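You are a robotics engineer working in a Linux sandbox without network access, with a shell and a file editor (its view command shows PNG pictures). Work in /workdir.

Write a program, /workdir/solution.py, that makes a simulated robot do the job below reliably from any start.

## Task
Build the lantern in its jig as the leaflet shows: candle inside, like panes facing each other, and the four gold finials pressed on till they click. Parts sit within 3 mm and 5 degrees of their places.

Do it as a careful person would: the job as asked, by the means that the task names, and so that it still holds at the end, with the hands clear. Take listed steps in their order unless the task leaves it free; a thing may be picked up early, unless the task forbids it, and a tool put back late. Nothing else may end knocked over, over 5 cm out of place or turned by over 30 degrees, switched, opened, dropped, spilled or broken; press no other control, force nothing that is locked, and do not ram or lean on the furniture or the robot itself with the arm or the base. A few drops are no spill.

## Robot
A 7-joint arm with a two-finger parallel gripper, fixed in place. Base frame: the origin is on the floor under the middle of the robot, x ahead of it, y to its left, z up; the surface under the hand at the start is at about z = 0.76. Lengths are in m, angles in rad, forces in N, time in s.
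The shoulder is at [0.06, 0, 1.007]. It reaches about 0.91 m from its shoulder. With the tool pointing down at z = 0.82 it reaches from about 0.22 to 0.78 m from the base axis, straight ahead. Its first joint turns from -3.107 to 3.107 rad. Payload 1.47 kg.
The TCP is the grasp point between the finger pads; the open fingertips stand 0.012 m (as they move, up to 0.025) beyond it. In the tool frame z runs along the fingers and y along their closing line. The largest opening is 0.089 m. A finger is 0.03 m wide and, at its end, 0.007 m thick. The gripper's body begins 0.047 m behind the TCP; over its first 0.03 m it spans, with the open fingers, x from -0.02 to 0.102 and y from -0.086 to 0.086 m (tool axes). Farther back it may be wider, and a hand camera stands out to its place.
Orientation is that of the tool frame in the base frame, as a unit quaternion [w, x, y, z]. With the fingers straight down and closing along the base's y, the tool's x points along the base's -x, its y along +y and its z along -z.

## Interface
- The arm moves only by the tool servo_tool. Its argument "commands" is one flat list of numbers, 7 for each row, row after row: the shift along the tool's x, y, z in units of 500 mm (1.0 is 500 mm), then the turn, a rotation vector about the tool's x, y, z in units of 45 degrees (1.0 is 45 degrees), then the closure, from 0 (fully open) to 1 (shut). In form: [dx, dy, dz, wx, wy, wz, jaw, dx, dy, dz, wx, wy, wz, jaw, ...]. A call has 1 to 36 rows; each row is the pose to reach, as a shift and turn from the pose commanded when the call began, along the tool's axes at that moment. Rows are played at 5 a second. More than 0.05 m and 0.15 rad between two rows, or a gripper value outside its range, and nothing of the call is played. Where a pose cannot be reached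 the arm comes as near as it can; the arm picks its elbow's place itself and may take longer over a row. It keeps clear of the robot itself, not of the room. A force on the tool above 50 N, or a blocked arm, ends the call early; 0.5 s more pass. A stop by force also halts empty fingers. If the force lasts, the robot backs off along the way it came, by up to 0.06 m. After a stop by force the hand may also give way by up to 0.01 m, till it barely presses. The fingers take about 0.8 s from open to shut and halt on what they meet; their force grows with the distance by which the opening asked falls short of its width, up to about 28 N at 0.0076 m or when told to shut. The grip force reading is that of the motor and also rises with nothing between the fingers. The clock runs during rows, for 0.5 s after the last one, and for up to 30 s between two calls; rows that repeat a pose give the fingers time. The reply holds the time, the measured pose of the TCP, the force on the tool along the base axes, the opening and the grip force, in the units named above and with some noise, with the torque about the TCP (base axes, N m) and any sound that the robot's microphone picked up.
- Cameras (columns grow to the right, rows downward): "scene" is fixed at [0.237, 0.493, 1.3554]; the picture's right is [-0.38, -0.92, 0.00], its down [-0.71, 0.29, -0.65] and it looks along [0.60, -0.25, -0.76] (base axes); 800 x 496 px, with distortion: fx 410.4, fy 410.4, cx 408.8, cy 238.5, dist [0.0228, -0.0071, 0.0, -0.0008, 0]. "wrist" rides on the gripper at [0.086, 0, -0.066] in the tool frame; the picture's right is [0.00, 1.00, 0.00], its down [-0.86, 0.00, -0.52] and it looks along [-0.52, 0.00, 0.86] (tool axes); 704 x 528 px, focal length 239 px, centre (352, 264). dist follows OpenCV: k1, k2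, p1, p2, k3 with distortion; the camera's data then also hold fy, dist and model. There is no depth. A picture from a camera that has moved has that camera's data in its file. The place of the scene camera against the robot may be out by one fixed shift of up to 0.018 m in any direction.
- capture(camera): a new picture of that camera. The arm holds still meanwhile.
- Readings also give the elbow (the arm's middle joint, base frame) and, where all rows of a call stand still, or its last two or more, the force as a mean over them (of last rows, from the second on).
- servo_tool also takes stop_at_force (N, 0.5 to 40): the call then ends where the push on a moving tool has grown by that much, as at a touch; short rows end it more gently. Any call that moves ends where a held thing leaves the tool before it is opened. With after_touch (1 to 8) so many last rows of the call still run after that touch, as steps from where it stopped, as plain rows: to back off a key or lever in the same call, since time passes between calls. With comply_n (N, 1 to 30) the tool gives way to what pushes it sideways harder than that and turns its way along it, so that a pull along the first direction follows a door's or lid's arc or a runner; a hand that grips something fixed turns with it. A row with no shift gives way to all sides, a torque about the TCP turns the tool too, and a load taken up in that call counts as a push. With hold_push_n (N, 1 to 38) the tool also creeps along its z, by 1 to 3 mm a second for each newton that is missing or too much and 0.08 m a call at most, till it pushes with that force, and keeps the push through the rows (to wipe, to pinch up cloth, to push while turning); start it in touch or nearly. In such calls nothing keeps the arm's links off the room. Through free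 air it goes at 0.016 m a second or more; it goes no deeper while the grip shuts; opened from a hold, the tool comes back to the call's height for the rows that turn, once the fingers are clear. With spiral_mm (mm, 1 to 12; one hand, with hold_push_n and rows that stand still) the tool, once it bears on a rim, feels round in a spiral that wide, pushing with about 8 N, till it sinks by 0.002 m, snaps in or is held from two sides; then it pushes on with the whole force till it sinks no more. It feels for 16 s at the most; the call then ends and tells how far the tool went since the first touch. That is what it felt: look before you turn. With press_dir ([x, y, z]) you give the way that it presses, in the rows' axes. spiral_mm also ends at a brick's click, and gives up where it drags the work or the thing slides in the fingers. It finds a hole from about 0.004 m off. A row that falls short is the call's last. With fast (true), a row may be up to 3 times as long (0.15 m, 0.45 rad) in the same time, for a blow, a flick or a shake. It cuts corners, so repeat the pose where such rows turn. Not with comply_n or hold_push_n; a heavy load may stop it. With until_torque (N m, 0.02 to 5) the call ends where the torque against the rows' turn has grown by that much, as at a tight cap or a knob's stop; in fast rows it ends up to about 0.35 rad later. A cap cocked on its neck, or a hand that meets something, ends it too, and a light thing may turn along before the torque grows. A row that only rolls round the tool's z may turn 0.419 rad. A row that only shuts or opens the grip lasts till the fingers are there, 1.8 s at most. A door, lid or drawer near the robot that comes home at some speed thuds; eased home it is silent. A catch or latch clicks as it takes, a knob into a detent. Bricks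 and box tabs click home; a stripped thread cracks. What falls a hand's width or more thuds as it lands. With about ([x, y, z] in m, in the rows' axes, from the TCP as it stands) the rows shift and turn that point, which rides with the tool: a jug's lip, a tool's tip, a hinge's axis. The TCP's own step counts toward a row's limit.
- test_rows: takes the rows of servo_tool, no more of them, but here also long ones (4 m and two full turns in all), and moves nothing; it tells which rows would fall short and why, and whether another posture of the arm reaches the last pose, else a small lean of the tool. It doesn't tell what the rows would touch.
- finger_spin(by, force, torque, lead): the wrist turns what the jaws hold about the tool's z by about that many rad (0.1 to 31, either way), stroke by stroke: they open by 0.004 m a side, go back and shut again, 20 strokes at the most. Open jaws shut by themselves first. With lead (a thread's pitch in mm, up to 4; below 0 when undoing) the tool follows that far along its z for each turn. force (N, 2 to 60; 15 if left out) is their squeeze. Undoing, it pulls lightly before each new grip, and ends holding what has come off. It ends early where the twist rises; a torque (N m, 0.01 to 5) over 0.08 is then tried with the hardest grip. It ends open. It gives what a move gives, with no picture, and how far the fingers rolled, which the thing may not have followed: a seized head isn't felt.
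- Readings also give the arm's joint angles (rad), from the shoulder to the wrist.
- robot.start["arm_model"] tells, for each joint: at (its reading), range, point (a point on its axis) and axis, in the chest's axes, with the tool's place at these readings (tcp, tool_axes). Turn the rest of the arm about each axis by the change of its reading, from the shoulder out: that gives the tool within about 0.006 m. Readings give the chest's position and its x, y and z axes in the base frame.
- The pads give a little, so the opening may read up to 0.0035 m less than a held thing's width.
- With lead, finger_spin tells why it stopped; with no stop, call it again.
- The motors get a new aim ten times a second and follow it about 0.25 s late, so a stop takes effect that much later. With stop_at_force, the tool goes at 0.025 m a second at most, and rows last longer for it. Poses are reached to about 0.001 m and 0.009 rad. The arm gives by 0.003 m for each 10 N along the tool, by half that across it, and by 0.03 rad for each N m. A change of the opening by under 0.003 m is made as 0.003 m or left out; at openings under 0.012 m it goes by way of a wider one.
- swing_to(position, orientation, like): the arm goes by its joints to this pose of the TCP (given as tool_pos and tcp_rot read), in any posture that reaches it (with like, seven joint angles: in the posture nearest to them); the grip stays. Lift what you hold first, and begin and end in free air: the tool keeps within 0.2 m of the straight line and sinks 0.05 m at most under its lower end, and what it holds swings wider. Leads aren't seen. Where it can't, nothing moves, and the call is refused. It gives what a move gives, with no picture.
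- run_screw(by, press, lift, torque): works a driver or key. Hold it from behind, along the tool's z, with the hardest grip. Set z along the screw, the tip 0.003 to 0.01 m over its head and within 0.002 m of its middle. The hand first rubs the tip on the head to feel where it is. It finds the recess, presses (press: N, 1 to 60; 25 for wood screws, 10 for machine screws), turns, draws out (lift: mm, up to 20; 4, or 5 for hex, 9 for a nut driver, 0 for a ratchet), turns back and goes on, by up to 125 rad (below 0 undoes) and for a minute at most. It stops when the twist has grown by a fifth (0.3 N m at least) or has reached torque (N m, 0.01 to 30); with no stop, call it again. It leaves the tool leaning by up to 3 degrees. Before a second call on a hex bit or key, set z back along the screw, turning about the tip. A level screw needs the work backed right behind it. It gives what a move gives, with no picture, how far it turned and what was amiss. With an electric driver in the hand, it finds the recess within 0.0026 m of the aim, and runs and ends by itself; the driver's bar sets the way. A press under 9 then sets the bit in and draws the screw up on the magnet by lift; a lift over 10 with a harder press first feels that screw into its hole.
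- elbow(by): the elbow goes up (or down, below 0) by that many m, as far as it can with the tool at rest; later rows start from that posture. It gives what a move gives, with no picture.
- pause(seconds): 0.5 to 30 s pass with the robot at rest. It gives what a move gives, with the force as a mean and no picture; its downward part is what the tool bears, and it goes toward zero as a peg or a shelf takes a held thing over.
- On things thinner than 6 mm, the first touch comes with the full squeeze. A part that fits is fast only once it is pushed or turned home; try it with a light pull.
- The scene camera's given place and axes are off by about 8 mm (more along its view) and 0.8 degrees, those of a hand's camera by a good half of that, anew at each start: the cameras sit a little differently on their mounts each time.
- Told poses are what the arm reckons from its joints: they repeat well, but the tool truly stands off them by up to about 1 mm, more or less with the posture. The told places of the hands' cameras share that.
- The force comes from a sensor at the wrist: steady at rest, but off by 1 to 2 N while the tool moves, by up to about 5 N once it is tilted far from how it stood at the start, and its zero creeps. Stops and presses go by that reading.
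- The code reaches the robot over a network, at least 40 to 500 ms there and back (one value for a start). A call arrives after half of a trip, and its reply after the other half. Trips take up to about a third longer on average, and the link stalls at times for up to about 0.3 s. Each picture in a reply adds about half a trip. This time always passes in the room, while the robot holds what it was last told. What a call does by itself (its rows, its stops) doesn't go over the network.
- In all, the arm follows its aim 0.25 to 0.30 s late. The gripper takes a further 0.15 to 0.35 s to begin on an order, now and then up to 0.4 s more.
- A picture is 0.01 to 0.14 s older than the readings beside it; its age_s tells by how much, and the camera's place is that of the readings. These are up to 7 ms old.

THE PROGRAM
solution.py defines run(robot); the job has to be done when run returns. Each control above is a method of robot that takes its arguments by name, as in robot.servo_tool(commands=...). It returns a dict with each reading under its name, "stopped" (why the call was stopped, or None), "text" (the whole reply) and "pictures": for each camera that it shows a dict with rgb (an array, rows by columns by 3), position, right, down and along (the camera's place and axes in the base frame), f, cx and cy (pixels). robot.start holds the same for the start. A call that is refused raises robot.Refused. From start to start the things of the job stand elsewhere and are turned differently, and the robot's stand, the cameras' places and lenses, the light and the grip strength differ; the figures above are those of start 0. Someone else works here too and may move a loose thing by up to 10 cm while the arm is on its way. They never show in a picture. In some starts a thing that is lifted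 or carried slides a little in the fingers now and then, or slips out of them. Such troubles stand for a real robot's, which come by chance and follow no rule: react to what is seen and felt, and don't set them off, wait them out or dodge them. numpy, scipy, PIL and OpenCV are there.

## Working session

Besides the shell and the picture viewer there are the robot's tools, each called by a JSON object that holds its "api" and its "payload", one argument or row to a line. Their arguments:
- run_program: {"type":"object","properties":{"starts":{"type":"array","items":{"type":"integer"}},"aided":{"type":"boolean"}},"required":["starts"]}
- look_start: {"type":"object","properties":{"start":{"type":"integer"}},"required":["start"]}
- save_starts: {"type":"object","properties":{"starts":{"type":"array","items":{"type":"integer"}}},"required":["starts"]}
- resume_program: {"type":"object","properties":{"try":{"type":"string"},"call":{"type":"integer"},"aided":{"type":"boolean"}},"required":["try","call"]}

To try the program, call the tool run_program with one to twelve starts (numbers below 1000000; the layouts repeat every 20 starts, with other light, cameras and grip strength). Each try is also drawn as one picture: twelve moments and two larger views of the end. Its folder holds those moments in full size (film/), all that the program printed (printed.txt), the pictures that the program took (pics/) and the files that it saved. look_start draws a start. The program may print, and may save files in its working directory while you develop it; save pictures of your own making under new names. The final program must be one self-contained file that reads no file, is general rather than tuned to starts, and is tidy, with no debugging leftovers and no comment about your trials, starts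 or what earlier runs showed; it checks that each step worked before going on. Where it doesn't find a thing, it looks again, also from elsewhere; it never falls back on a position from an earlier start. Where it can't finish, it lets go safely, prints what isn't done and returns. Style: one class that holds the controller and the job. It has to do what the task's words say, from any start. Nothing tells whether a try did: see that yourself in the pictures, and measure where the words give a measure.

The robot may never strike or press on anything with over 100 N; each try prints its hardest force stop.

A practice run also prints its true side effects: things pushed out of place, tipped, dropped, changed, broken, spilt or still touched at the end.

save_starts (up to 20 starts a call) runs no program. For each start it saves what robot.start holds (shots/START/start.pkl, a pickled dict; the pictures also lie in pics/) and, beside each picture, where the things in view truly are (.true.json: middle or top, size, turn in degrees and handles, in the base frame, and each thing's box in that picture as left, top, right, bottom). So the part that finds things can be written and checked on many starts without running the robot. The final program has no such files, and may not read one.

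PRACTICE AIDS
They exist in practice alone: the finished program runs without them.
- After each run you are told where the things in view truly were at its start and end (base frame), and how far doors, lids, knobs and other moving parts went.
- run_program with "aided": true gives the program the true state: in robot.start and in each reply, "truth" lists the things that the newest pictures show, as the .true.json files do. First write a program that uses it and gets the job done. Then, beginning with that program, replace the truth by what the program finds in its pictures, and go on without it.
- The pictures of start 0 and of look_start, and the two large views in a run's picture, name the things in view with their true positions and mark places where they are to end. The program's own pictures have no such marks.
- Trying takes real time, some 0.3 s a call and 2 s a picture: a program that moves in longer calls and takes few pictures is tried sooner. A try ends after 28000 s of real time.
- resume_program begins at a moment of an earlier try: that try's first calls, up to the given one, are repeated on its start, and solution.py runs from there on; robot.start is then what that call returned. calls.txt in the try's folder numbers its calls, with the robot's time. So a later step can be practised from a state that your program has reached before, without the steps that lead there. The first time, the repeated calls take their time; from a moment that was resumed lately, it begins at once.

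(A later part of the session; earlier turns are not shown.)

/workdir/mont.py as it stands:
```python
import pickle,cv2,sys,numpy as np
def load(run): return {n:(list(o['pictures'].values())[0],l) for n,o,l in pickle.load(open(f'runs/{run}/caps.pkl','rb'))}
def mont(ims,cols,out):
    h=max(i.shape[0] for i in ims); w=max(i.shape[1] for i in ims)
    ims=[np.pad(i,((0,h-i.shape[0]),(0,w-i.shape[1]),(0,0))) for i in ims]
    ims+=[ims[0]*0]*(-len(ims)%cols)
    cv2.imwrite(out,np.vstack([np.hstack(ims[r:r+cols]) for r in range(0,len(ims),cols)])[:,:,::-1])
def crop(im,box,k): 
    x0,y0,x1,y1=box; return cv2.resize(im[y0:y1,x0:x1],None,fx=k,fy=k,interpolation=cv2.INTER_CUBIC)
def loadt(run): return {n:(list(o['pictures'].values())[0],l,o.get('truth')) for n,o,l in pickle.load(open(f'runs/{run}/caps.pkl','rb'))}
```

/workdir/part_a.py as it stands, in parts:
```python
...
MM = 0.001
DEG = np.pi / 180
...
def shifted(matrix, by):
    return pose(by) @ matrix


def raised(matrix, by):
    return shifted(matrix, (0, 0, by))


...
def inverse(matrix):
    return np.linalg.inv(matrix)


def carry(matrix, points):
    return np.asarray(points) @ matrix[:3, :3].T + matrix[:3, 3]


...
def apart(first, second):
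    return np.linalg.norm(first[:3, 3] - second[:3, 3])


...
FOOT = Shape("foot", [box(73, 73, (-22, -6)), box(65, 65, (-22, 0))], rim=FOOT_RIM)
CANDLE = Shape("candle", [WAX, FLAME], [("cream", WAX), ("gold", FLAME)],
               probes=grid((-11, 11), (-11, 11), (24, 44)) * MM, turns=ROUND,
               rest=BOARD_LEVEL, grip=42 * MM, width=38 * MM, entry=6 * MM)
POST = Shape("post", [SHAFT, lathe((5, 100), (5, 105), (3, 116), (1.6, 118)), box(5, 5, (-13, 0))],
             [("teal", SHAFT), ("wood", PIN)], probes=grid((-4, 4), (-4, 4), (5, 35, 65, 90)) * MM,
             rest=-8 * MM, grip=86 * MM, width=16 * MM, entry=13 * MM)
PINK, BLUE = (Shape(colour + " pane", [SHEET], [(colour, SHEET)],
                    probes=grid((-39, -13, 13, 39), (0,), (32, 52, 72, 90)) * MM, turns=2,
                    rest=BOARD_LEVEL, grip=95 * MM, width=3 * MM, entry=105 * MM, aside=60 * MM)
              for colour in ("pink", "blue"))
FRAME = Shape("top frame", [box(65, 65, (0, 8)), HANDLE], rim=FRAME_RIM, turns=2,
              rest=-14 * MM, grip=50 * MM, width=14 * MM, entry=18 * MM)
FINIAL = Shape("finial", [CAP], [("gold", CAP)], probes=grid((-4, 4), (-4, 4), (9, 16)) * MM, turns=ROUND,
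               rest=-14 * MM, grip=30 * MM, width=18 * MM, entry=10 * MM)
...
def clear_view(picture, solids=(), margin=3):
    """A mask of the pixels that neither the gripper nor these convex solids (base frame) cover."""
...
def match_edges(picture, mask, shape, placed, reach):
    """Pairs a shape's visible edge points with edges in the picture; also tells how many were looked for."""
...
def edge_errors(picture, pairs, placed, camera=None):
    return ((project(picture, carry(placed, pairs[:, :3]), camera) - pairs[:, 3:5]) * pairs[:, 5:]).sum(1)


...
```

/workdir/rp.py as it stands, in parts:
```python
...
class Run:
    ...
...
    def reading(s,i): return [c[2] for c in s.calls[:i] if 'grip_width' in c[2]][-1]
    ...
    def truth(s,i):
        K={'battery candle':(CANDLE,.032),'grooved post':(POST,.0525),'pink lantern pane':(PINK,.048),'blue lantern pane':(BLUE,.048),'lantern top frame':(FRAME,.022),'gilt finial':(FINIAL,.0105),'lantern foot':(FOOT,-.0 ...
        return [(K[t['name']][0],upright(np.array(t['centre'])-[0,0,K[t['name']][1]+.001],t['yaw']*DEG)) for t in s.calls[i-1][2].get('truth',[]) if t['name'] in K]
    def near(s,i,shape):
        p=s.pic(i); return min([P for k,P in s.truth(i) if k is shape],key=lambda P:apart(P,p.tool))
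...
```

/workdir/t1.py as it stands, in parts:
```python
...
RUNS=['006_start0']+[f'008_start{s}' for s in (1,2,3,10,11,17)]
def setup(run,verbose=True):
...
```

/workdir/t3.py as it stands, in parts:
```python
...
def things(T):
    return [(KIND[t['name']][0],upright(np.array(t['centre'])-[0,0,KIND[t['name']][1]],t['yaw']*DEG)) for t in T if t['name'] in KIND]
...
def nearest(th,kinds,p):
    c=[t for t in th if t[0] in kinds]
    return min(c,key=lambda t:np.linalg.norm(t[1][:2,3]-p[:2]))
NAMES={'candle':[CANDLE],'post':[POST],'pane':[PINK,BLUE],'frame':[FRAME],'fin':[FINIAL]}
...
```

```bash
cd /workdir && cat part_dev.py mk.sh rp.py t9.py; ls; ls runs
```

```text
# ================================================================= DEV ONLY
import pickle as _pk, time as _time, traceback as _tb
_LOG = open('log.txt', 'w')
def _log(*a):
    print(*a, file=_LOG); _LOG.flush()
np.set_printoptions(precision=1, suppress=True, linewidth=200)
class _Rec:
    def __init__(s, robot):
        s.r = robot; s.start = robot.start; s.Refused = robot.Refused; s.calls = []; s.truth = robot.start.get('truth'); s.t = 0; s.pic = 0
    def __getattr__(s, name):
        def call(**kw):
            o = getattr(s.r, name)(**kw)
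            if name == 'capture':
                s.truth = o.get('truth'); s.pic = len(s.calls) + 1
            light = dict(o); light['pictures'] = {c: {k: v for k, v in d.items() if k != 'rgb'} for c, d in (o.get('pictures') or {}).items()}
            s.calls.append((name, kw, light)); s.t = o.get('t', s.t)
            if o.get('heard') or (o.get('stopped') and 'as was asked' not in o['stopped']):
                _log('   !!!', len(s.calls), o.get('heard'), o.get('stopped'), o.get('tool_pos'), o.get('wrist_force'))
            return o
        return call
_OFF = {'candle': .032, 'post': .0525, 'pink pane': .048, 'blue pane': .048, 'top frame': .022, 'finial': .0105}
def _err(b, shape, P):
    T = [t for t in (b.robot.truth or []) if all(w in t['name'] for w in shape.name.split())]
    if not T: return ''
    c = carry(P, (0, 0, _OFF[shape.name])); t = min(T, key=lambda t: np.linalg.norm(t['centre'] - c))
    return f"ERR {(c - t['centre']) * 1e3} true yaw {t['yaw']} tilt {t['tilt']}"
def _ps(P): return f"{P[:3, 3] * 1e3} {rotvec(P) / DEG}"
_fit = fit_shape
def fit_shape(views, shape, guess, spread, *a, **k):
    r = _fit(views, shape, guess, spread, *a, **k)
    if len(views) == 1: _log(f'      fit {shape.name} d {_ps(inverse(guess) @ r.pose)} n {r.matched} s {r.share:.2f}')
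    return r
_fc = fit_camera
def fit_camera(p, f):
    r = _fc(p, f); _log('   cam', _ps(r[0]), 'foot', _ps(r[1]), 'from', _ps(f), r[2]); return r
def _wrap(name, after):
    f = getattr(LanternBuilder, name)
    def g(b, *a, **k):
        r = f(b, *a, **k)
        try: _log(f'[{len(b.robot.calls)} t{b.robot.t:.0f} p{b.robot.pic}] {name}', after(b, r, *a))
        except Exception: _log(_tb.format_exc())
        return r
    setattr(LanternBuilder, name, g)
_wrap('survey', lambda b, r, *a: ''.join(f'\n     {p.shape.name} {_ps(inverse(b.foot) @ p.pose)} {_err(b, p.shape, p.pose)}' for p in b.loose))
_wrap('plan', lambda b, r, part, seat: f'==== {part.shape.name} lean {np.arcsin(r[0][0, 2]) / DEG:.0f} pick {heading(r[1]) / DEG:.0f} place {heading(r[2]) / DEG:.0f}')
_wrap('measure', lambda b, r, part, grip: f"{_err(b, part.shape, r)} joints {b.reading['joint angles']}")
_wrap('pick', lambda b, r, *a: f"w {b.reading['grip_width']}")
_wrap('track_held', lambda b, r, p: f"{_ps(b.held.pose @ pose(turn=(np.pi, 0, 0)))} {_err(b, b.held.shape, p.tool @ b.held.pose)}")
_wrap('height_over', lambda b, r, *a: f"{r * 1e3:.1f} {b.reading['wrist_force']}") if False else None
_wrap('lower', lambda b, r, *a: f"{r} z {b.tool[2, 3]:.4f} F {b.reading['wrist_force']}" + (f" origin {((b.tool @ b.held.pose)[2, 3] - b.foot[2, 3]) * 1e3:.1f}" if b.held else ''))
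_wrap('shows', lambda b, r, p, part: f"{r} {_err(b, part.shape, part.pose)}")
_wrap('press_home', lambda b, r, *a: '')
_wrap('let_go', lambda b, r, *a: '')
def run(robot):
    rec = _Rec(robot); t = _time.time()
    try: LanternBuilder(rec).build()
    finally:
        _pk.dump(rec.calls, open('calls.pkl', 'wb')); print('calls', len(rec.calls), 't', rec.t, 'real', round(_time.time() - t))
#!/bin/bash
cd /workdir; if [ "$1" = final ]; then cat part_a.py part_b.py > solution.py; else cat part_a.py part_b.py part_dev.py > solution.py; fi
python -m py_compile solution.py && wc -l solution.py
"""offline helpers on a recorded run"""
import pickle,cv2,numpy as np,re,sys,time
from part_a import *
from mont import mont,crop
np.set_printoptions(linewidth=200,suppress=True,precision=2)
class Run:
    def __init__(s,name):
        s.name=name; s.calls=pickle.load(open(f'runs/{name}/calls.pkl','rb'))
        s.caps=[i+1 for i,c in enumerate(s.calls) if c[0]=='capture']
        import glob; s.files=dict(zip(s.caps,sorted(glob.glob(f'runs/{name}/pics/*_wrist.png'),key=lambda f:int(f.split('/')[-1].split('_')[0]))[1:]))
        s.c=np.eye(4); s.white=None
        ps=[s.pic(i) for i in s.caps[1:8]]
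        sc,P=find_plate(s.pic(s.caps[0]),.822,0)
        s.c,s.foot,s.share=fit_camera(ps,P)
        pts=carry(s.foot,grid((-.035,.035),np.linspace(-.035,.035,9),(0,)))
        s.white=np.median(np.vstack([read(p.rgb,project(p,pts)) for p in ps]),0)
    def rgb(s,i): return np.ascontiguousarray(cv2.imread(s.files[i])[:,:,::-1])
    def reading(s,i): return [c[2] for c in s.calls[:i] if 'grip_width' in c[2]][-1]
    def pic(s,i):
        d=dict(s.calls[i-1][2]['pictures']['wrist']); d['rgb']=s.rgb(i)
        return make_picture(d,s.c,s.reading(i)['grip_width'],s.white)
    def truth(s,i):
        K={'battery candle':(CANDLE,.032),'grooved post':(POST,.0525),'pink lantern pane':(PINK,.048),'blue lantern pane':(BLUE,.048),'lantern top frame':(FRAME,.022),'gilt finial':(FINIAL,.0105),'lantern foot':(FOOT,-.011)}
        return [(K[t['name']][0],upright(np.array(t['centre'])-[0,0,K[t['name']][1]+.001],t['yaw']*DEG)) for t in s.calls[i-1][2].get('truth',[]) if t['name'] in K]
    def near(s,i,shape):
        p=s.pic(i); return min([P for k,P in s.truth(i) if k is shape],key=lambda P:apart(P,p.tool))
def draw(p,shape,placed,mask=None,k=4,half=(60,90),gamma=.6,reach=2):
    c=project(p,carry(placed,np.vstack(shape.solids))).mean(0)
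    x0,y0=int(np.clip(c[0]-half[0],0,704-2*half[0])),int(np.clip(c[1]-half[1],0,528-2*half[1]))
    if mask is None: mask=clear_view(p)
    rgb=(255*(p.rgb/255)**gamma); rgb[...,2]+=40*(1-mask)
    im=crop(rgb.clip(0,255).astype(np.uint8),(x0,y0,x0+2*half[0],y0+2*half[1]),k).copy()
    f=lambda q:tuple(int(v) for v in np.round((q-(x0,y0)+.5)*k-.5))
    for col,s in shape.outlines:
        pts,n=outline(p,placed,s)
        for q in project(p,carry(placed,pts)): cv2.circle(im,f(q),1,(255,0,0),-1)
    if shape.rim is not None:
        for q in project(p,carry(placed,shape.rim[:,:3])): cv2.circle(im,f(q),1,(255,0,0),-1)
    pairs,_=match_edges(p,mask,shape,placed,reach)
    for q in pairs[:,3:5]: cv2.circle(im,f(q),1,(0,255,0),-1)
    return im
def chroma(p,px):
    v=read(((cv2.GaussianBlur(p.rgb,(0,0),.6)+2)/p.white).astype(np.float32),px)
    return np.log(v[:,0]/v[:,1]),np.log(v[:,2]/v[:,1]),v.mean(1)
from rp import *
for n in sys.argv[1:]:
    r=Run(n); print(n); prev=None
    for i in r.caps[12:]:
        rd=r.reading(i)
        if rd['grasp_force']<12 or rd['grip_width']<.001: prev=None; continue
        d=r.calls[i-1][2]['pictures']['wrist']; d=dict(d); d['rgb']=np.zeros((2,2,3),np.uint8); T=make_picture(d,np.eye(4),0,None).tool
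        t=min([t for t in r.calls[i-1][2]['truth'] if t['size'][0]<.2],key=lambda t:np.linalg.norm(t['centre']-(T[:3,3]-[0,0,.035])))
        off=(np.array(t['centre'])-T[:3,3])@upright((0,0,0),heading(T))[:3,:3]*1e3
        if prev is None or np.linalg.norm(off-prev)>1.8: print('  ',i,rd['t'],t['name'],off.round(1),t['tilt'],rd['grip_width'],rd['grasp_force'],'' if prev is None else '<<< slip')
        if prev is None or np.linalg.norm(off-prev)>1.8: prev=off
__pycache__
aided1.py
aided2.py
cal005.npy
colors.py
dev1.py
lib0.py
mk.sh
mont.py
part_a.py
part_a_old.py
part_b.py
part_dev.py
pics
rp.py
runs
shots
sol.py
solution.py
start0
t1.py
t2.py
t3.py
t4.py
t5.py
t6.py
t7.py
t8.py
t9.py
truth.py
v
002_start1
003_start1
004_start1
005_start0
006_start0
007_start0
008_start1
008_start10
008_start11
008_start17
008_start2
008_start3
009_start1
009_start10
010_start1
010_start10
```

```bash
cd /workdir && cat mont.py && sed -i "s/t\['size'\]\[0\]<.2/t.get('size',[1])[0]<.2/" t9.py && python t9.py 010_start1 010_start10 009_start1 009_start10 2>&1 | cut -c1-150
```

```text
import pickle,cv2,sys,numpy as np
def load(run): return {n:(list(o['pictures'].values())[0],l) for n,o,l in pickle.load(open(f'runs/{run}/caps.pkl','rb'))}
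def mont(ims,cols,out):
    h=max(i.shape[0] for i in ims); w=max(i.shape[1] for i in ims)
    ims=[np.pad(i,((0,h-i.shape[0]),(0,w-i.shape[1]),(0,0))) for i in ims]
    ims+=[ims[0]*0]*(-len(ims)%cols)
    cv2.imwrite(out,np.vstack([np.hstack(ims[r:r+cols]) for r in range(0,len(ims),cols)])[:,:,::-1])
def crop(im,box,k): 
    x0,y0,x1,y1=box; return cv2.resize(im[y0:y1,x0:x1],None,fx=k,fy=k,interpolation=cv2.INTER_CUBIC)
def loadt(run): return {n:(list(o['pictures'].values())[0],l,o.get('truth')) for n,o,l in pickle.load(open(f'runs/{run}/caps.pkl','rb'))}
010_start1
   35 62.4 battery candle [-0.9  0.3 -9.1] 0 0.038 22.3 
   57 94.8 grooved post [ -0.   -0.  -32.2] 0 0.016 22.5 
   69 110.6 grooved post [ -1.6   1.1 -32. ] 2 0.016 23.1 <<< slip
   111 155.4 grooved post [ -0.    0.2 -32.5] 0 0.016 23.0 <<< slip
   139 190.7 grooved post [  1.7   0.2 -32.3] 0 0.016 23.2 
   151 206.6 grooved post [  2.3   0.2 -34.2] 0 0.016 23.1 <<< slip
   166 232.2 grooved post [ -0.4  -0.2 -32. ] 0 0.016 22.8 
   186 264.7 grooved post [  1.5   0.4 -31.9] 0 0.016 22.5 
   208 299.4 pink lantern pane [  0.4   0.4 -45.2] 0 0.0028 19.9 
   232 343.1 blue lantern pane [ -0.1   0.6 -44.9] 0 0.0028 20.7 
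   255 384.4 blue lantern pane [  0.1  -0.5 -45.7] 0 0.0028 20.1 
   278 426.2 pink lantern pane [  0.1   0.2 -46.1] 1 0.0032 19.9 
   300 467.3 lantern top frame [ -0.1  -0.1 -26.7] 0 0.014 22.4 
   322 504.0 gilt finial [ -0.1   0.2 -17.9] 1 0.018 22.8 
   350 549.5 gilt finial [ -0.6  -0.2 -18. ] 0 0.018 22.9 
   380 596.6 gilt finial [ -0.5  -0.1 -17.5] 0 0.018 22.9 
   401 622.6 gilt finial [  1.4  -0.3 -17.7] 5 0.018 22.9 <<< slip
   431 670.7 gilt finial [  0.   -0.2 -18.1] 1 0.018 23.1 
010_start10
   35 62.6 battery candle [-0.9 -0.4 -9.5] 0 0.0381 25.8 
   57 95.6 grooved post [  1.   -0.4 -32.8] 0 0.0161 26.0 
   90 152.8 grooved post [  4.1  -0.4 -31.1] 0 0.0161 25.9 
   95 161.0 grooved post [  3.7   0.2 -57.7] 1 0.0161 26.0 <<< slip
   97 162.3 grooved post [  1.1  -0.  -58.6] 2 0.0161 26.0 <<< slip
   113 188.1 grooved post [  3.7   0.1 -31. ] 0 0.0161 25.8 
   135 222.1 grooved post [  6.   -0.6 -30.4] 0 0.0161 25.8 
   142 232.0 grooved post [  9.1   0.2 -30.2] 5 0.0161 26.1 <<< slip
   150 238.9 grooved post [  9.1   0.1 -19.7] 4 0.0161 25.6 <<< slip
   160 246.4 grooved post [  8.6  -0.  -11.9] 1 0.0161 26.0 <<< slip
   173 258.0 grooved post [ 10.   -0.8 -10.7] 8 0.0161 26.4 <<< slip
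009_start1
   35 62.5 battery candle [-1.4  0.6 -9.3] 0 0.038 22.6 
   57 108.0 battery candle [-0.7  0.7 -9.2] 0 0.038 22.9 
   79 155.1 battery candle [-1.8  0.6 -9.3] 0 0.038 22.4 
   101 201.4 battery candle [-1.9  0.3 -9.2] 0 0.038 22.6 
   123 247.7 battery candle [-1.   0.3 -8.9] 0 0.038 23.1 
009_start10
   35 62.8 battery candle [-0.6 -0.8 -9.7] 0 0.0381 26.0 
   57 108.6 battery candle [-0.9 -0.5 -9.3] 0 0.0381 25.8 
   79 155.1 battery candle [-1.  -1.  -9.8] 0 0.0381 26.2 
   101 200.9 battery candle [-0.3 -0.7 -9. ] 0 0.0381 26.3 
   123 247.0 battery candle [-1.3  0.1 -9.5] 0 0.0374 26.4 
```

View /workdir/start0/pics/000_scene.png

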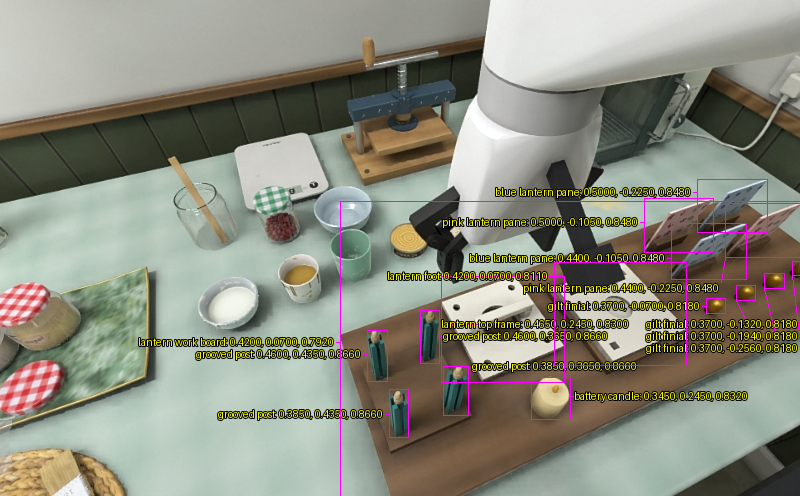

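```bash
cd /workdir && cat > t10.py <<'EOF'
from rp import *
r=Run('010_start1')
print(r.caps)
ims=[]
for i in [35,41,57,63,208,214,300,306,322,328]:
    j=min(r.caps,key=lambda c:abs(c-i)); 
    im=r.rgb(j); im=(255*(im/255)**.7).astype(np.uint8)
    im=crop(im,(222,160,482,480),1.5).copy(); cv2.putText(im,str(j),(5,20),0,.7,(255,0,0),2); ims.append(im)
mont(ims,5,'v/a.png')
EOF
python t10.py
```

```text
[3, 6, 8, 10, 12, 14, 17, 19, 22, 24, 26, 28, 31, 35, 40, 42, 49, 53, 57, 62, 64, 69, 74, 76, 81, 83, 88, 90, 95, 97, 102, 104, 109, 111, 113, 115, 120, 122, 124, 131, 135, 139, 144, 146, 151, 158, 162, 166, 171, 178, 182, 186, 191, 193, 200, 204, 208, 214, 216, 224, 228, 232, 237, 239, 247, 251, 255, 260, 262, 270, 274, 278, 283, 291, 296, 300, 306, 308, 315, 318, 322, 327, 334, 346, 350, 355, 357, 364, 376, 380, 385, 387, 393, 399, 401, 407, 409, 416, 427, 431, 436, 438, 444, 450, 452, 458, 460, 467]
```

View /workdir/v/a.png

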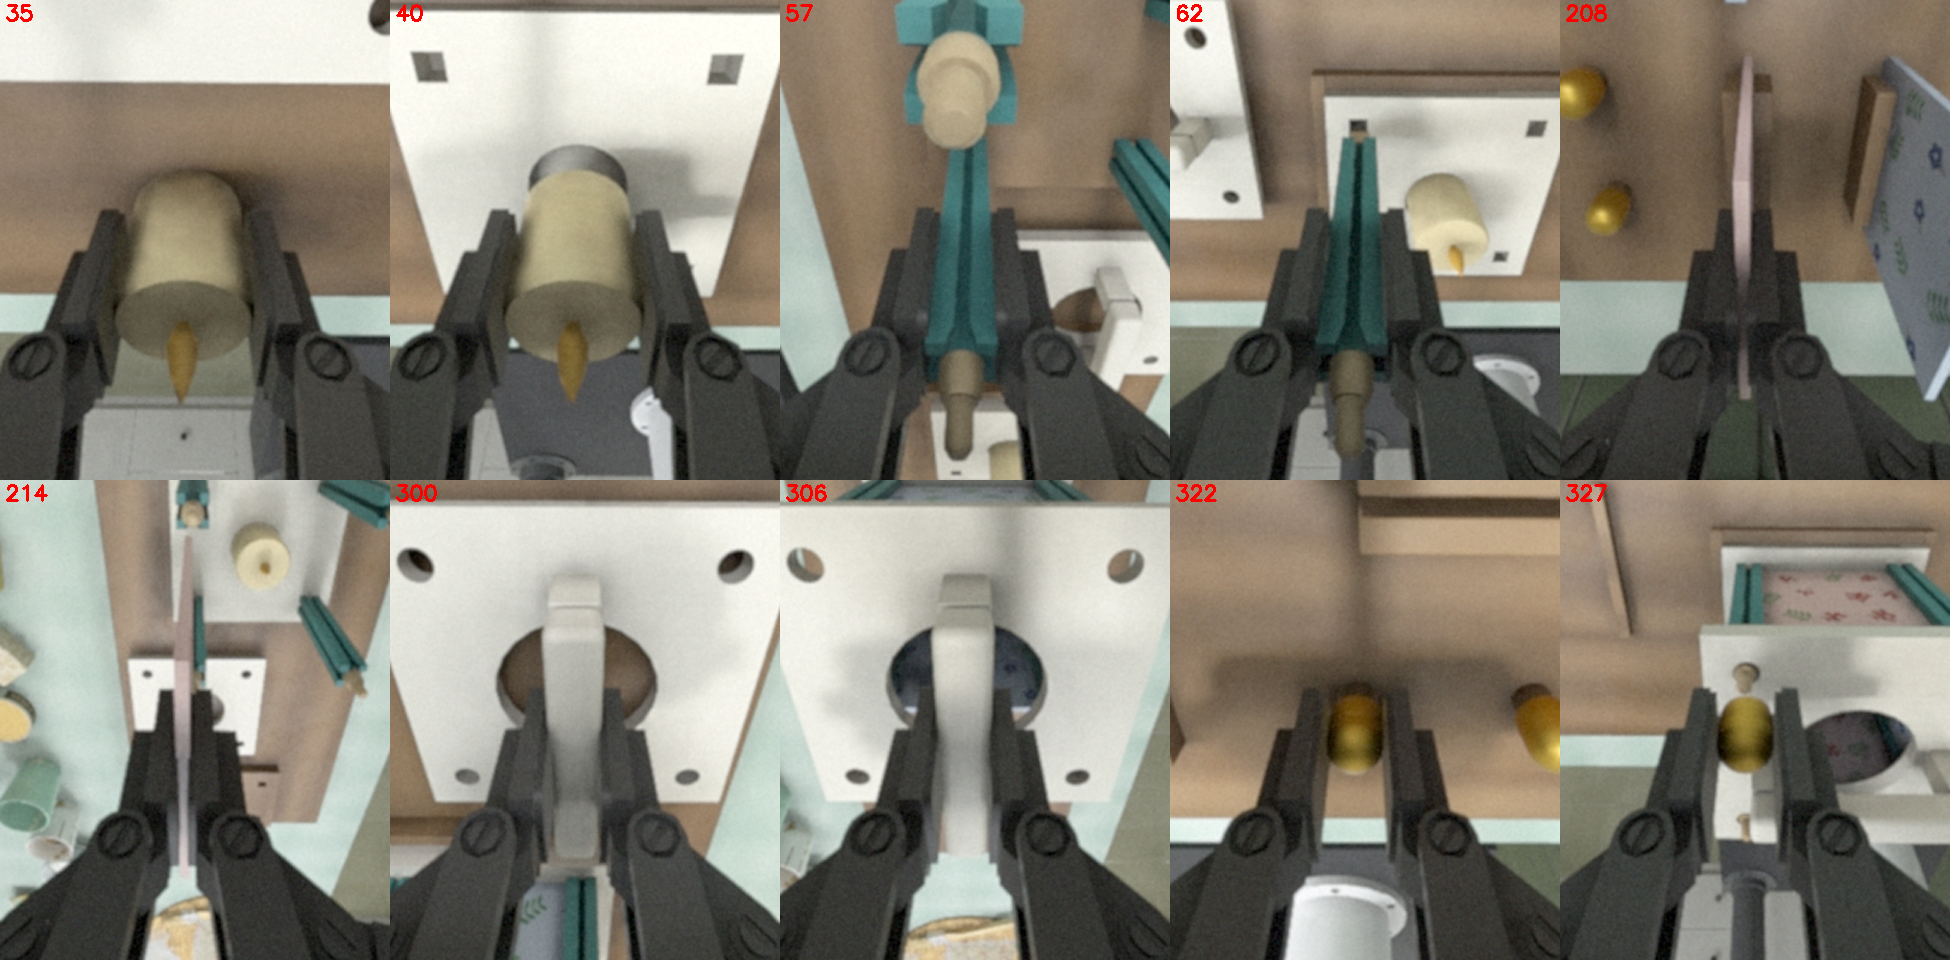

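```bash
cd /workdir && cat t1.py | head -40; echo ------; cat t3.py | head -50; ls runs/008_start1 | head; ls runs/008_start1/pics | wc -l; du -sh runs; df -h /workdir | tail -1
```

```text
from part_a import *
from mont import *
import time,sys
np.set_printoptions(linewidth=200,suppress=True,precision=2)
RUNS=['006_start0']+[f'008_start{s}' for s in (1,2,3,10,11,17)]
def setup(run,verbose=True):
    D=loadt(run); T=D['survey'][2]; F=np.array([t for t in T if 'foot' in t['name']][0]['centre']); F[2]=.822
    ps=[make_picture(D[f'cal{i}'][0],np.eye(4),D[f'cal{i}'][1]['grip_width'],None) for i in range(7)]
    t=time.time(); c,foot,share=fit_camera(ps,upright(F+[.003,-.003,.003],.02))
    if verbose: print(run,c[:3,3]*1e3,rotvec(c)*1e3,(foot[:3,3]-F)*1e3,round(heading(foot)*1e3,1),round(share,2),round(time.time()-t,1))
    pts=carry(foot,grid((-.035,.035),np.linspace(-.035,.035,9),(0,)))
    white=np.median(np.vstack([read(p.rgb,project(p,pts)) for p in ps]),0)
    def pic(n):
        p=make_picture(D[n][0],c,D[n][1]['grip_width'],white); return p
    return D,F,foot,pic
if __name__=='__main__':
    ims=[]
    for run in RUNS:
        D,F,foot,pic=setup(run)
        if run in('008_start1','008_start10','008_start17'):
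          for n in ('left','right','pane0_look'):
            p=pic(n); o=np.zeros_like(p.rgb)
            for k,col in dict(brown=(60,40,20),white=(200,200,200),teal=(0,255,200),gold=(255,160,0),cream=(255,255,0),pink=(255,0,200),blue=(0,80,255)).items():
                m=tint(p,k)[...,None]; o=o*(1-m)+m*col
            o=o*clear_view(p)[...,None]+p.rgb*(1-clear_view(p)[...,None])*1.5
            ims.append(o.clip(0,255).astype(np.uint8)[:440])
    mont(ims,3,'v/m.png')
------
from t1 import *
rng=np.random.default_rng(0)
KIND={'battery candle':(CANDLE,.032),'grooved post':(POST,.0525),'pink lantern pane':(PINK,.048),'blue lantern pane':(BLUE,.048),'lantern top frame':(FRAME,.022),'gilt finial':(FINIAL,.0105),'lantern foot':(FOOT,-.011)}
def things(T):
    return [(KIND[t['name']][0],upright(np.array(t['centre'])-[0,0,KIND[t['name']][1]],t['yaw']*DEG)) for t in T if t['name'] in KIND]
def draw(p,shape,placed,mask=None,k=4,half=(50,70)):
    c=project(p,carry(placed,np.vstack(shape.solids))).mean(0)
    x0,y0=int(np.clip(c[0]-half[0],0,704-2*half[0])),int(np.clip(c[1]-half[1],0,528-2*half[1]))
    im=crop((255*(p.rgb/255)**.7).astype(np.uint8),(x0,y0,x0+2*half[0],y0+2*half[1]),k).copy()
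    if mask is None: mask=clear_view(p)
    f=lambda q:tuple(int(v) for v in np.round((q-(x0,y0)+.5)*k-.5))
    for col,s in shape.outlines:
        pts,n=outline(p,placed,s)
        for q in project(p,carry(placed,pts)): cv2.circle(im,f(q),1,(255,0,0),-1)
    for q in (project(p,carry(placed,shape.rim[:,:3])) if shape.rim is not None else []): cv2.circle(im,f(q),1,(255,0,0),-1)
    pairs,_=match_edges(p,mask,shape,placed,2)
    for q in pairs[:,3:5]: cv2.circle(im,f(q),1,(0,255,0),-1)
    return im
def nearest(th,kinds,p):
    c=[t for t in th if t[0] in kinds]
    return min(c,key=lambda t:np.linalg.norm(t[1][:2,3]-p[:2]))
NAMES={'candle':[CANDLE],'post':[POST],'pane':[PINK,BLUE],'frame':[FRAME],'fin':[FINIAL]}
if __name__=='__main__':
  stage=sys.argv[1]; ims=[]
  for run in RUNS:
    D,F,foot,pic=setup(run)
    dz=foot[2,3]-.822
    for n in D:
        if not n.endswith(stage): continue
        base=n.split('_')[0].rstrip('0123'); p=pic(n); th=things(D[n][2])
        try: k,P=nearest(th,NAMES[base],p.tool[:3,3])
        except ValueError: print(n,'none'); continue
        G=shifted(P,[*rng.normal(0,.002,2),dz])
        mask=clear_view(p)
        t=time.time()
        r=fit_shape([(p,mask)],k,G,[.004,.004,0,0,0,(0 if k in(CANDLE,FINIAL) else 3*DEG)])
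        print(f'  {n:14s}',(r.pose[:3,3]-P[:3,3])*1e3,round(heading(inverse(P)@r.pose)/DEG,1),r.matched,round(r.share,2),round(time.time()-t,2))
        if run==RUNS[int(sys.argv[2])] and n[-6] not in '23': ims.append(draw(p,k,r.pose,half=(60,90) if k is not FRAME else (120,90),k=4 if k is not FRAME else 2))
  mont(ims,4,'v/m.png')
calls.txt
caps.pkl
film
film.png
pics
printed.txt
solution.py
212
1.5G	runs
/dev/vda        252G  2.9G   79G   4% /
```

```bash
cd /workdir && python - <<'EOF'
from mont import *
for run in ['006_start0','008_start1','008_start10']:
    d=loadt(run); print(run,len(d)); print(list(d.keys()))
EOF
```

```text
006_start0 104
['survey', 'cal0', 'cal1', 'cal2', 'cal3', 'cal4', 'cal5', 'cal6', 'left', 'right', 'candle_far', 'candle_look', 'candle_pre', 'candle_grip', 'candle_hover', 'candle_in', 'candle_done', 'post0_look', 'post0_pre', 'post0_grip', 'post0_hover', 'post0_in', 'post0_done', 'post1_look', 'post1_pre', 'post1_grip', 'post1_hover', 'post1_in', 'post1_done', 'post2_look', 'post2_pre', 'post2_grip', 'post2_hover', 'post2_in', 'post2_done', 'post3_look', 'post3_pre', 'post3_grip', 'post3_hover', 'post3_in', 'post3_done', 'pane0_look', 'pane0_pre', 'pane0_grip', 'pane0_hover', 'pane0_enter', 'pane0_in', 'pane0_done', 'pane1_look', 'pane1_pre', 'pane1_grip', 'pane1_hover', 'pane1_enter', 'pane1_in', 'pane1_done', 'pane2_look', 'pane2_pre', 'pane2_grip', 'pane2_hover', 'pane2_enter', 'pane2_in', 'pane2_done', 'pane3_look', 'pane3_pre', 'pane3_grip', 'pane3_hover', 'pane3_enter', 'pane3_in', 'pane3_done', 'frame_far', 'frame_look', 'frame_pre', 'frame_grip', 'frame_hover', 'frame_in', 'frame_done', 'fin0_look', 'fin0_pre', 'fin0_grip', 'fin0_hover', 'fin0_touch', 'fin0_in', 'fin0_done', 'fin1_look', 'fin1_pre', 'fin1_grip', 'fin1_hover', 'fin1_touch',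 'fin1_in', 'fin1_done', 'fin2_look', 'fin2_pre', 'fin2_grip', 'fin2_hover', 'fin2_touch', 'fin2_in', 'fin2_done', 'fin3_look', 'fin3_pre', 'fin3_grip', 'fin3_hover', 'fin3_touch', 'fin3_in', 'fin3_done']
008_start1 104
['survey', 'cal0', 'cal1', 'cal2', 'cal3', 'cal4', 'cal5', 'cal6', 'left', 'right', 'candle_far', 'candle_look', 'candle_pre', 'candle_grip', 'candle_hover', 'candle_in', 'candle_done', 'post0_look', 'post0_pre', 'post0_grip', 'post0_hover', 'post0_in', 'post0_done', 'post1_look', 'post1_pre', 'post1_grip', 'post1_hover', 'post1_in', 'post1_done', 'post2_look', 'post2_pre', 'post2_grip', 'post2_hover', 'post2_in', 'post2_done', 'post3_look', 'post3_pre', 'post3_grip', 'post3_hover', 'post3_in', 'post3_done', 'pane0_look', 'pane0_pre', 'pane0_grip', 'pane0_hover', 'pane0_enter', 'pane0_in', 'pane0_done', 'pane1_look', 'pane1_pre', 'pane1_grip', 'pane1_hover', 'pane1_enter', 'pane1_in', 'pane1_done', 'pane2_look', 'pane2_pre', 'pane2_grip', 'pane2_hover', 'pane2_enter', 'pane2_in', 'pane2_done', 'pane3_look', 'pane3_pre', 'pane3_grip', 'pane3_hover', 'pane3_enter', 'pane3_in', 'pane3_done', 'frame_far', 'frame_look', 'frame_pre', 'frame_grip', 'frame_hover', 'frame_in', 'frame_done', 'fin0_look', 'fin0_pre', 'fin0_grip', 'fin0_hover', 'fin0_touch', 'fin0_set', 'fin0_done', 'fin1_look', 'fin1_pre', 'fin1_grip', 'fin1_hover', 'fin1_touch', 'fin1_set', 'fin1_done', 'fin2_look', 'fin2_pre', 'fin2_grip', 'fin2_hover', 'fin2_touch', 'fin2_set', 'fin2_done', 'fin3_look', 'fin3_pre', 'fin3_grip', 'fin3_hover', 'fin3_touch', 'fin3_set', 'fin3_done']
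008_start10 104
['survey', 'cal0', 'cal1', 'cal2', 'cal3', 'cal4', 'cal5', 'cal6', 'left', 'right', 'candle_far', 'candle_look', 'candle_pre', 'candle_grip', 'candle_hover', 'candle_in', 'candle_done', 'post0_look', 'post0_pre', 'post0_grip', 'post0_hover', 'post0_in', 'post0_done', 'post1_look', 'post1_pre', 'post1_grip', 'post1_hover', 'post1_in', 'post1_done', 'post2_look', 'post2_pre', 'post2_grip', 'post2_hover', 'post2_in', 'post2_done', 'post3_look', 'post3_pre', 'post3_grip', 'post3_hover', 'post3_in', 'post3_done', 'pane0_look', 'pane0_pre', 'pane0_grip', 'pane0_hover', 'pane0_enter', 'pane0_in', 'pane0_done', 'pane1_look', 'pane1_pre', 'pane1_grip', 'pane1_hover', 'pane1_enter', 'pane1_in', 'pane1_done', 'pane2_look', 'pane2_pre', 'pane2_grip', 'pane2_hover', 'pane2_enter', 'pane2_in', 'pane2_done', 'pane3_look', 'pane3_pre', 'pane3_grip', 'pane3_hover', 'pane3_enter', 'pane3_in', 'pane3_done', 'frame_far', 'frame_look', 'frame_pre', 'frame_grip', 'frame_hover', 'frame_in', 'frame_done', 'fin0_look', 'fin0_pre', 'fin0_grip', 'fin0_hover', 'fin0_touch', 'fin0_set', 'fin0_done', 'fin1_look', 'fin1_pre', 'fin1_grip', 'fin1_hover', 'fin1_touch', 'fin1_set', 'fin1_done', 'fin2_look', 'fin2_pre', 'fin2_grip', 'fin2_hover', 'fin2_touch', 'fin2_set', 'fin2_done', 'fin3_look', 'fin3_pre', 'fin3_grip', 'fin3_hover', 'fin3_touch', 'fin3_set', 'fin3_done']
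```

```bash
cd /workdir && cat > mkds.py <<'EOF'
from t3 import *
import rp,pickle
DS=[]
def pack(p): return dict(rgb=p.rgb.astype(np.float16),told=p.told,camera=p.camera,tool=p.tool,f=p.f,centre=p.centre,opening=p.opening,white=p.white)
for run in RUNS:
    D,F,foot,pic=setup(run,False); dz=foot[2,3]-.822
    for n in D:
        if not n.endswith('_grip'): continue
        base=n.split('_')[0]; kinds=NAMES[base.rstrip('0123')]
        p=pic(n); k,P=nearest(things(D[n][2]),kinds,p.tool[:3,3]); P=raised(P,dz)
        held=inverse(p.tool)@P
        q=pic(base+'_hover'); k2,Q=nearest(things(D[base+'_hover'][2]),kinds,q.tool[:3,3]); Q=raised(Q,dz)
        off=KIND[[a for a in KIND if KIND[a][0] is k][0]][1]
        c=carry(inverse(q.tool),carry(Q,(0,0,off))); h2=shifted(held,c-carry(held,(0,0,off)))
        d=(h2[:3,3]-held[:3,3])*1e3
        if np.linalg.norm(d)>1.2: print(run,base,'moved',d)
        DS.append((run,base,k.name,pack(p),held,pack(q),h2))
for run in ['010_start1','010_start10']:
    r=rp.Run(run); dz=r.foot[2,3]-.821; first=None
    for i in r.caps[12:]:
        rd=r.reading(i)
        if rd['grasp_force']<12 or rd['grip_width']<.001: first=None; continue
        p=r.pic(i); k,P=min([t for t in r.truth(i) if t[0] is not FOOT],key=lambda t:np.linalg.norm(carry(t[1],(0,0,t[0].grip))-p.tool[:3,3])); P=raised(P,dz)
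        if first is None: first=(pack(p),inverse(p.tool)@P,k); continue
        k=first[2]; P=raised(r.near(i,k),dz)
        off=KIND[[a for a in KIND if KIND[a][0] is k][0]][1]; held=first[1]
        c=carry(inverse(p.tool),P[:3,3]+(0,0,off)); h2=shifted(held,c-carry(held,(0,0,off)))
        DS.append((run,str(i),k.name,first[0],held,pack(p),h2))
pickle.dump(DS,open('ds.pkl','wb')); print(len(DS))
EOF
time python mkds.py
```

```text
006_start0 post1 moved [-0.07  0.02  1.27]
008_start1 post3 moved [ 0.54 -0.39  1.03]
008_start1 fin1 moved [ 0.26 -0.82  0.86]
008_start2 pane1 moved [-0.15  1.28  0.16]
008_start2 pane2 moved [-1.22  0.25 -0.14]
008_start2 fin2 moved [0.86 0.41 0.86]
008_start3 post3 moved [ 1.2  -0.1   0.67]
008_start10 post0 moved [ -1.18   0.53 -16.09]
008_start10 post1 moved [ 181.85 -154.72   60.97]
008_start10 post2 moved [201.53  11.31 108.8 ]
008_start10 post3 moved [215.74 -86.81 101.68]
008_start10 fin0 moved [194.04 149.78 139.52]
008_start10 fin2 moved [1.06 0.04 0.66]
193
real	0m8.668s
user	0m6.885s
sys	0m2.105s
```

```bash
cd /workdir && cat > t11.py <<'EOF'
from part_a import *
import pickle,sys
np.set_printoptions(linewidth=220,suppress=True,precision=2)
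SH={s.name:s for s in (CANDLE,POST,PINK,BLUE,FRAME,FINIAL)}
def unpack(d):
    p=SimpleNamespace(**d); p.rgb=p.rgb.astype(np.float32); p.tints={}; return p
DS=[d for d in pickle.load(open('ds.pkl','rb')) if apart(d[4],d[6])<.05]
def agreement(p,mask,shape,placed):
    pairs,sought=match_edges(p,mask,shape,placed,3)
    return np.exp(-.5*(edge_errors(p,pairs,placed)/1.0)**2).sum()/max(sought,1)
if __name__=='__main__':
    S=np.arange(-30,31)
    for run,n,name,g,held,h,true in DS:
        if sys.argv[1] not in name: continue
        p=unpack(h); k=SH[name]; mask=clear_view(p,margin=1); P=p.tool@true
        sc=np.array([agreement(p,mask,k,raised(P,s*MM)) for s in S])
        far=np.abs(S)>4
        print(f'{run:12s} {n:6s} lean {np.arcsin(abs(true[0,2]))/DEG:2.0f} best {S[sc.argmax()]:3d} {sc.max():.2f} at0 {sc[30]:.2f} far {sc[far].max():.2f} @{S[far][sc[far].argmax()]}')
EOF
python t11.py post | awk '{print}' | cut -c1-90 | pr -2 -t -w 150
```

```text
006_start0   post0  lean  0 best  -1 0.34 at0 0.29 far 0.32 @22		   010_start1	144    lean 10 best  21 0.37 at0 0.34 far 0.37 @21
006_start0   post1  lean  0 best   0 0.40 at0 0.40 far 0.37 @24		   010_start1	146    lean 10 best   0 0.48 at0 0.48 far 0.39 @21
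006_start0   post2  lean  0 best   0 0.59 at0 0.59 far 0.39 @23		   010_start1	151    lean 10 best  22 0.36 at0 0.34 far 0.36 @22
006_start0   post3  lean  0 best   0 0.63 at0 0.63 far 0.43 @22		   010_start1	171    lean  0 best  18 0.49 at0 0.45 far 0.49 @18
008_start1   post0  lean  0 best   0 0.54 at0 0.54 far 0.39 @19		   010_start1	191    lean 10 best   0 0.45 at0 0.45 far 0.43 @20
008_start1   post1  lean  0 best   0 0.43 at0 0.43 far 0.35 @23		   010_start1	193    lean 10 best   0 0.40 at0 0.40 far 0.39 @23
008_start1   post2  lean  0 best   0 0.52 at0 0.52 far 0.42 @18		   010_start10	62     lean  0 best   0 0.40 at0 0.40 far 0.35 @22
008_start1   post3  lean  0 best  -7 0.22 at0 0.21 far 0.22 @-7		   010_start10	95     lean 20 best  -1 0.64 at0 0.57 far 0.46 @5
008_start2   post0  lean  0 best   0 0.53 at0 0.53 far 0.45 @17		   010_start10	97     lean 20 best   5 0.50 at0 0.45 far 0.50 @5
008_start2   post1  lean  0 best  -7 0.32 at0 0.31 far 0.32 @-7		   010_start10	99     lean 20 best -14 0.48 at0 0.41 far 0.48 @-14
008_start2   post2  lean  0 best   1 0.57 at0 0.51 far 0.45 @5		   010_start10	118    lean 20 best  -1 0.26 at0 0.21 far 0.23 @26
008_start2   post3  lean  0 best   0 0.60 at0 0.60 far 0.47 @5		   010_start10	120    lean 20 best   0 0.37 at0 0.37 far 0.29 @-19
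008_start3   post0  lean  0 best   0 0.44 at0 0.44 far 0.35 @25		   010_start10	140    lean 30 best   0 0.36 at0 0.36 far 0.26 @-6
008_start3   post1  lean  0 best   0 0.46 at0 0.46 far 0.42 @-7		   010_start10	142    lean 30 best  -1 0.50 at0 0.49 far 0.35 @-6
008_start3   post2  lean  0 best   1 0.47 at0 0.47 far 0.44 @24		   010_start10	144    lean 30 best  -2 0.35 at0 0.30 far 0.28 @-5
008_start3   post3  lean  0 best   2 0.55 at0 0.46 far 0.40 @23		   010_start10	146    lean 30 best  -4 0.42 at0 0.28 far 0.34 @-5
008_start10  post0  lean  0 best   8 0.32 at0 0.02 far 0.32 @8		   010_start10	150    lean 30 best  -8 0.15 at0 0.06 far 0.15 @-8
008_start11  post0  lean  0 best   1 0.53 at0 0.53 far 0.33 @29		   010_start10	152    lean 30 best  -8 0.18 at0 0.05 far 0.18 @-8
008_start11  post1  lean  0 best  -7 0.25 at0 0.21 far 0.25 @-7		   010_start10	154    lean 30 best -11 0.12 at0 0.07 far 0.12 @-11
008_start11  post2  lean  0 best   1 0.59 at0 0.50 far 0.35 @27		   010_start10	156    lean 30 best -17 0.12 at0 0.03 far 0.12 @-17
008_start11  post3  lean  0 best   0 0.54 at0 0.54 far 0.35 @27		   010_start10	160    lean 30 best -18 0.04 at0 0.00 far 0.04 @-18
008_start17  post0  lean  0 best   0 0.50 at0 0.50 far 0.26 @-8		   010_start10	162    lean 30 best -30 0.08 at0 0.00 far 0.08 @-30
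008_start17  post1  lean  0 best   0 0.44 at0 0.44 far 0.34 @-8		   010_start10	164    lean 30 best -11 0.09 at0 0.01 far 0.09 @-11
008_start17  post2  lean  0 best  -1 0.53 at0 0.53 far 0.39 @21		   010_start10	166    lean 30 best -29 0.08 at0 0.00 far 0.08 @-29
008_start17  post3  lean  0 best   0 0.57 at0 0.57 far 0.41 @22		   010_start10	171    lean 30 best -10 0.05 at0 0.00 far 0.05 @-10
010_start1   62	    lean  0 best   0 0.36 at0 0.36 far 0.27 @18		   010_start10	173    lean 30 best   2 0.04 at0 0.01 far 0.03 @6
010_start1   64	    lean  0 best   1 0.42 at0 0.42 far 0.31 @20		   010_start10	175    lean 30 best   0 0.03 at0 0.03 far 0.01 @-16
010_start1   69	    lean  0 best  -1 0.32 at0 0.30 far 0.28 @-11	   010_start10	177    lean 30 best   7 0.03 at0 0.00 far 0.03 @7
010_start1   74	    lean  0 best  19 0.45 at0 0.35 far 0.45 @19		   010_start10	182    lean 30 best   2 0.03 at0 0.02 far 0.03 @5
010_start1   76	    lean  0 best   0 0.44 at0 0.44 far 0.38 @-8		   010_start10	184    lean 30 best -24 0.02 at0 0.00 far 0.02 @-24
010_start1   81	    lean  0 best   0 0.44 at0 0.44 far 0.43 @19		   010_start10	189    lean 30 best   4 0.02 at0 0.01 far 0.01 @-23
010_start1   83	    lean  0 best   0 0.40 at0 0.40 far 0.26 @-7		   010_start10	191    lean 30 best   1 0.04 at0 0.01 far 0.02 @5
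010_start1   88	    lean  0 best   0 0.37 at0 0.37 far 0.26 @-8		   010_start10	196    lean 30 best   2 0.03 at0 0.00 far 0.02 @6
010_start1   90	    lean  0 best  19 0.39 at0 0.31 far 0.39 @19		   010_start10	198    lean 30 best   1 0.04 at0 0.01 far 0.03 @8
010_start1   95	    lean  0 best  20 0.37 at0 0.27 far 0.37 @20		   010_start10	200    lean 30 best -13 0.09 at0 0.00 far 0.09 @-13
010_start1   97	    lean  0 best   0 0.46 at0 0.46 far 0.34 @17		   010_start10	202    lean 30 best  -6 0.07 at0 0.02 far 0.07 @-6
010_start1   102    lean  0 best   0 0.45 at0 0.45 far 0.31 @5		   010_start10	206    lean 30 best  -2 0.07 at0 0.04 far 0.05 @-5
010_start1   104    lean  0 best   0 0.50 at0 0.50 far 0.30 @5		   010_start10	208    lean 30 best -24 0.02 at0 0.00 far 0.02 @-24
010_start1   109    lean  0 best  -1 0.28 at0 0.23 far 0.19 @-9		   010_start10	210    lean 30 best -30 0.02 at0 0.00 far 0.02 @-30
010_start1   111    lean  0 best  -1 0.47 at0 0.47 far 0.39 @18		   010_start10	214    lean 30 best -14 0.02 at0 0.00 far 0.02 @-14
010_start1   113    lean  0 best   1 0.44 at0 0.43 far 0.43 @20		   010_start10	216    lean 30 best -12 0.07 at0 0.04 far 0.07 @-12
010_start1   115    lean  0 best  19 0.43 at0 0.35 far 0.43 @19		   010_start10	218    lean 30 best -10 0.08 at0 0.03 far 0.08 @-10
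010_start1   120    lean  0 best  21 0.22 at0 0.18 far 0.22 @21		   010_start10	220    lean 30 best -15 0.08 at0 0.03 far 0.08 @-15
010_start1   122    lean  0 best   0 0.51 at0 0.51 far 0.34 @18		   010_start10	224    lean 30 best  -1 0.04 at0 0.04 far 0.04 @-5
010_start1   124    lean  0 best   0 0.42 at0 0.42 far 0.29 @19		   010_start10	226    lean 30 best   3 0.05 at0 0.03 far 0.05 @5
```

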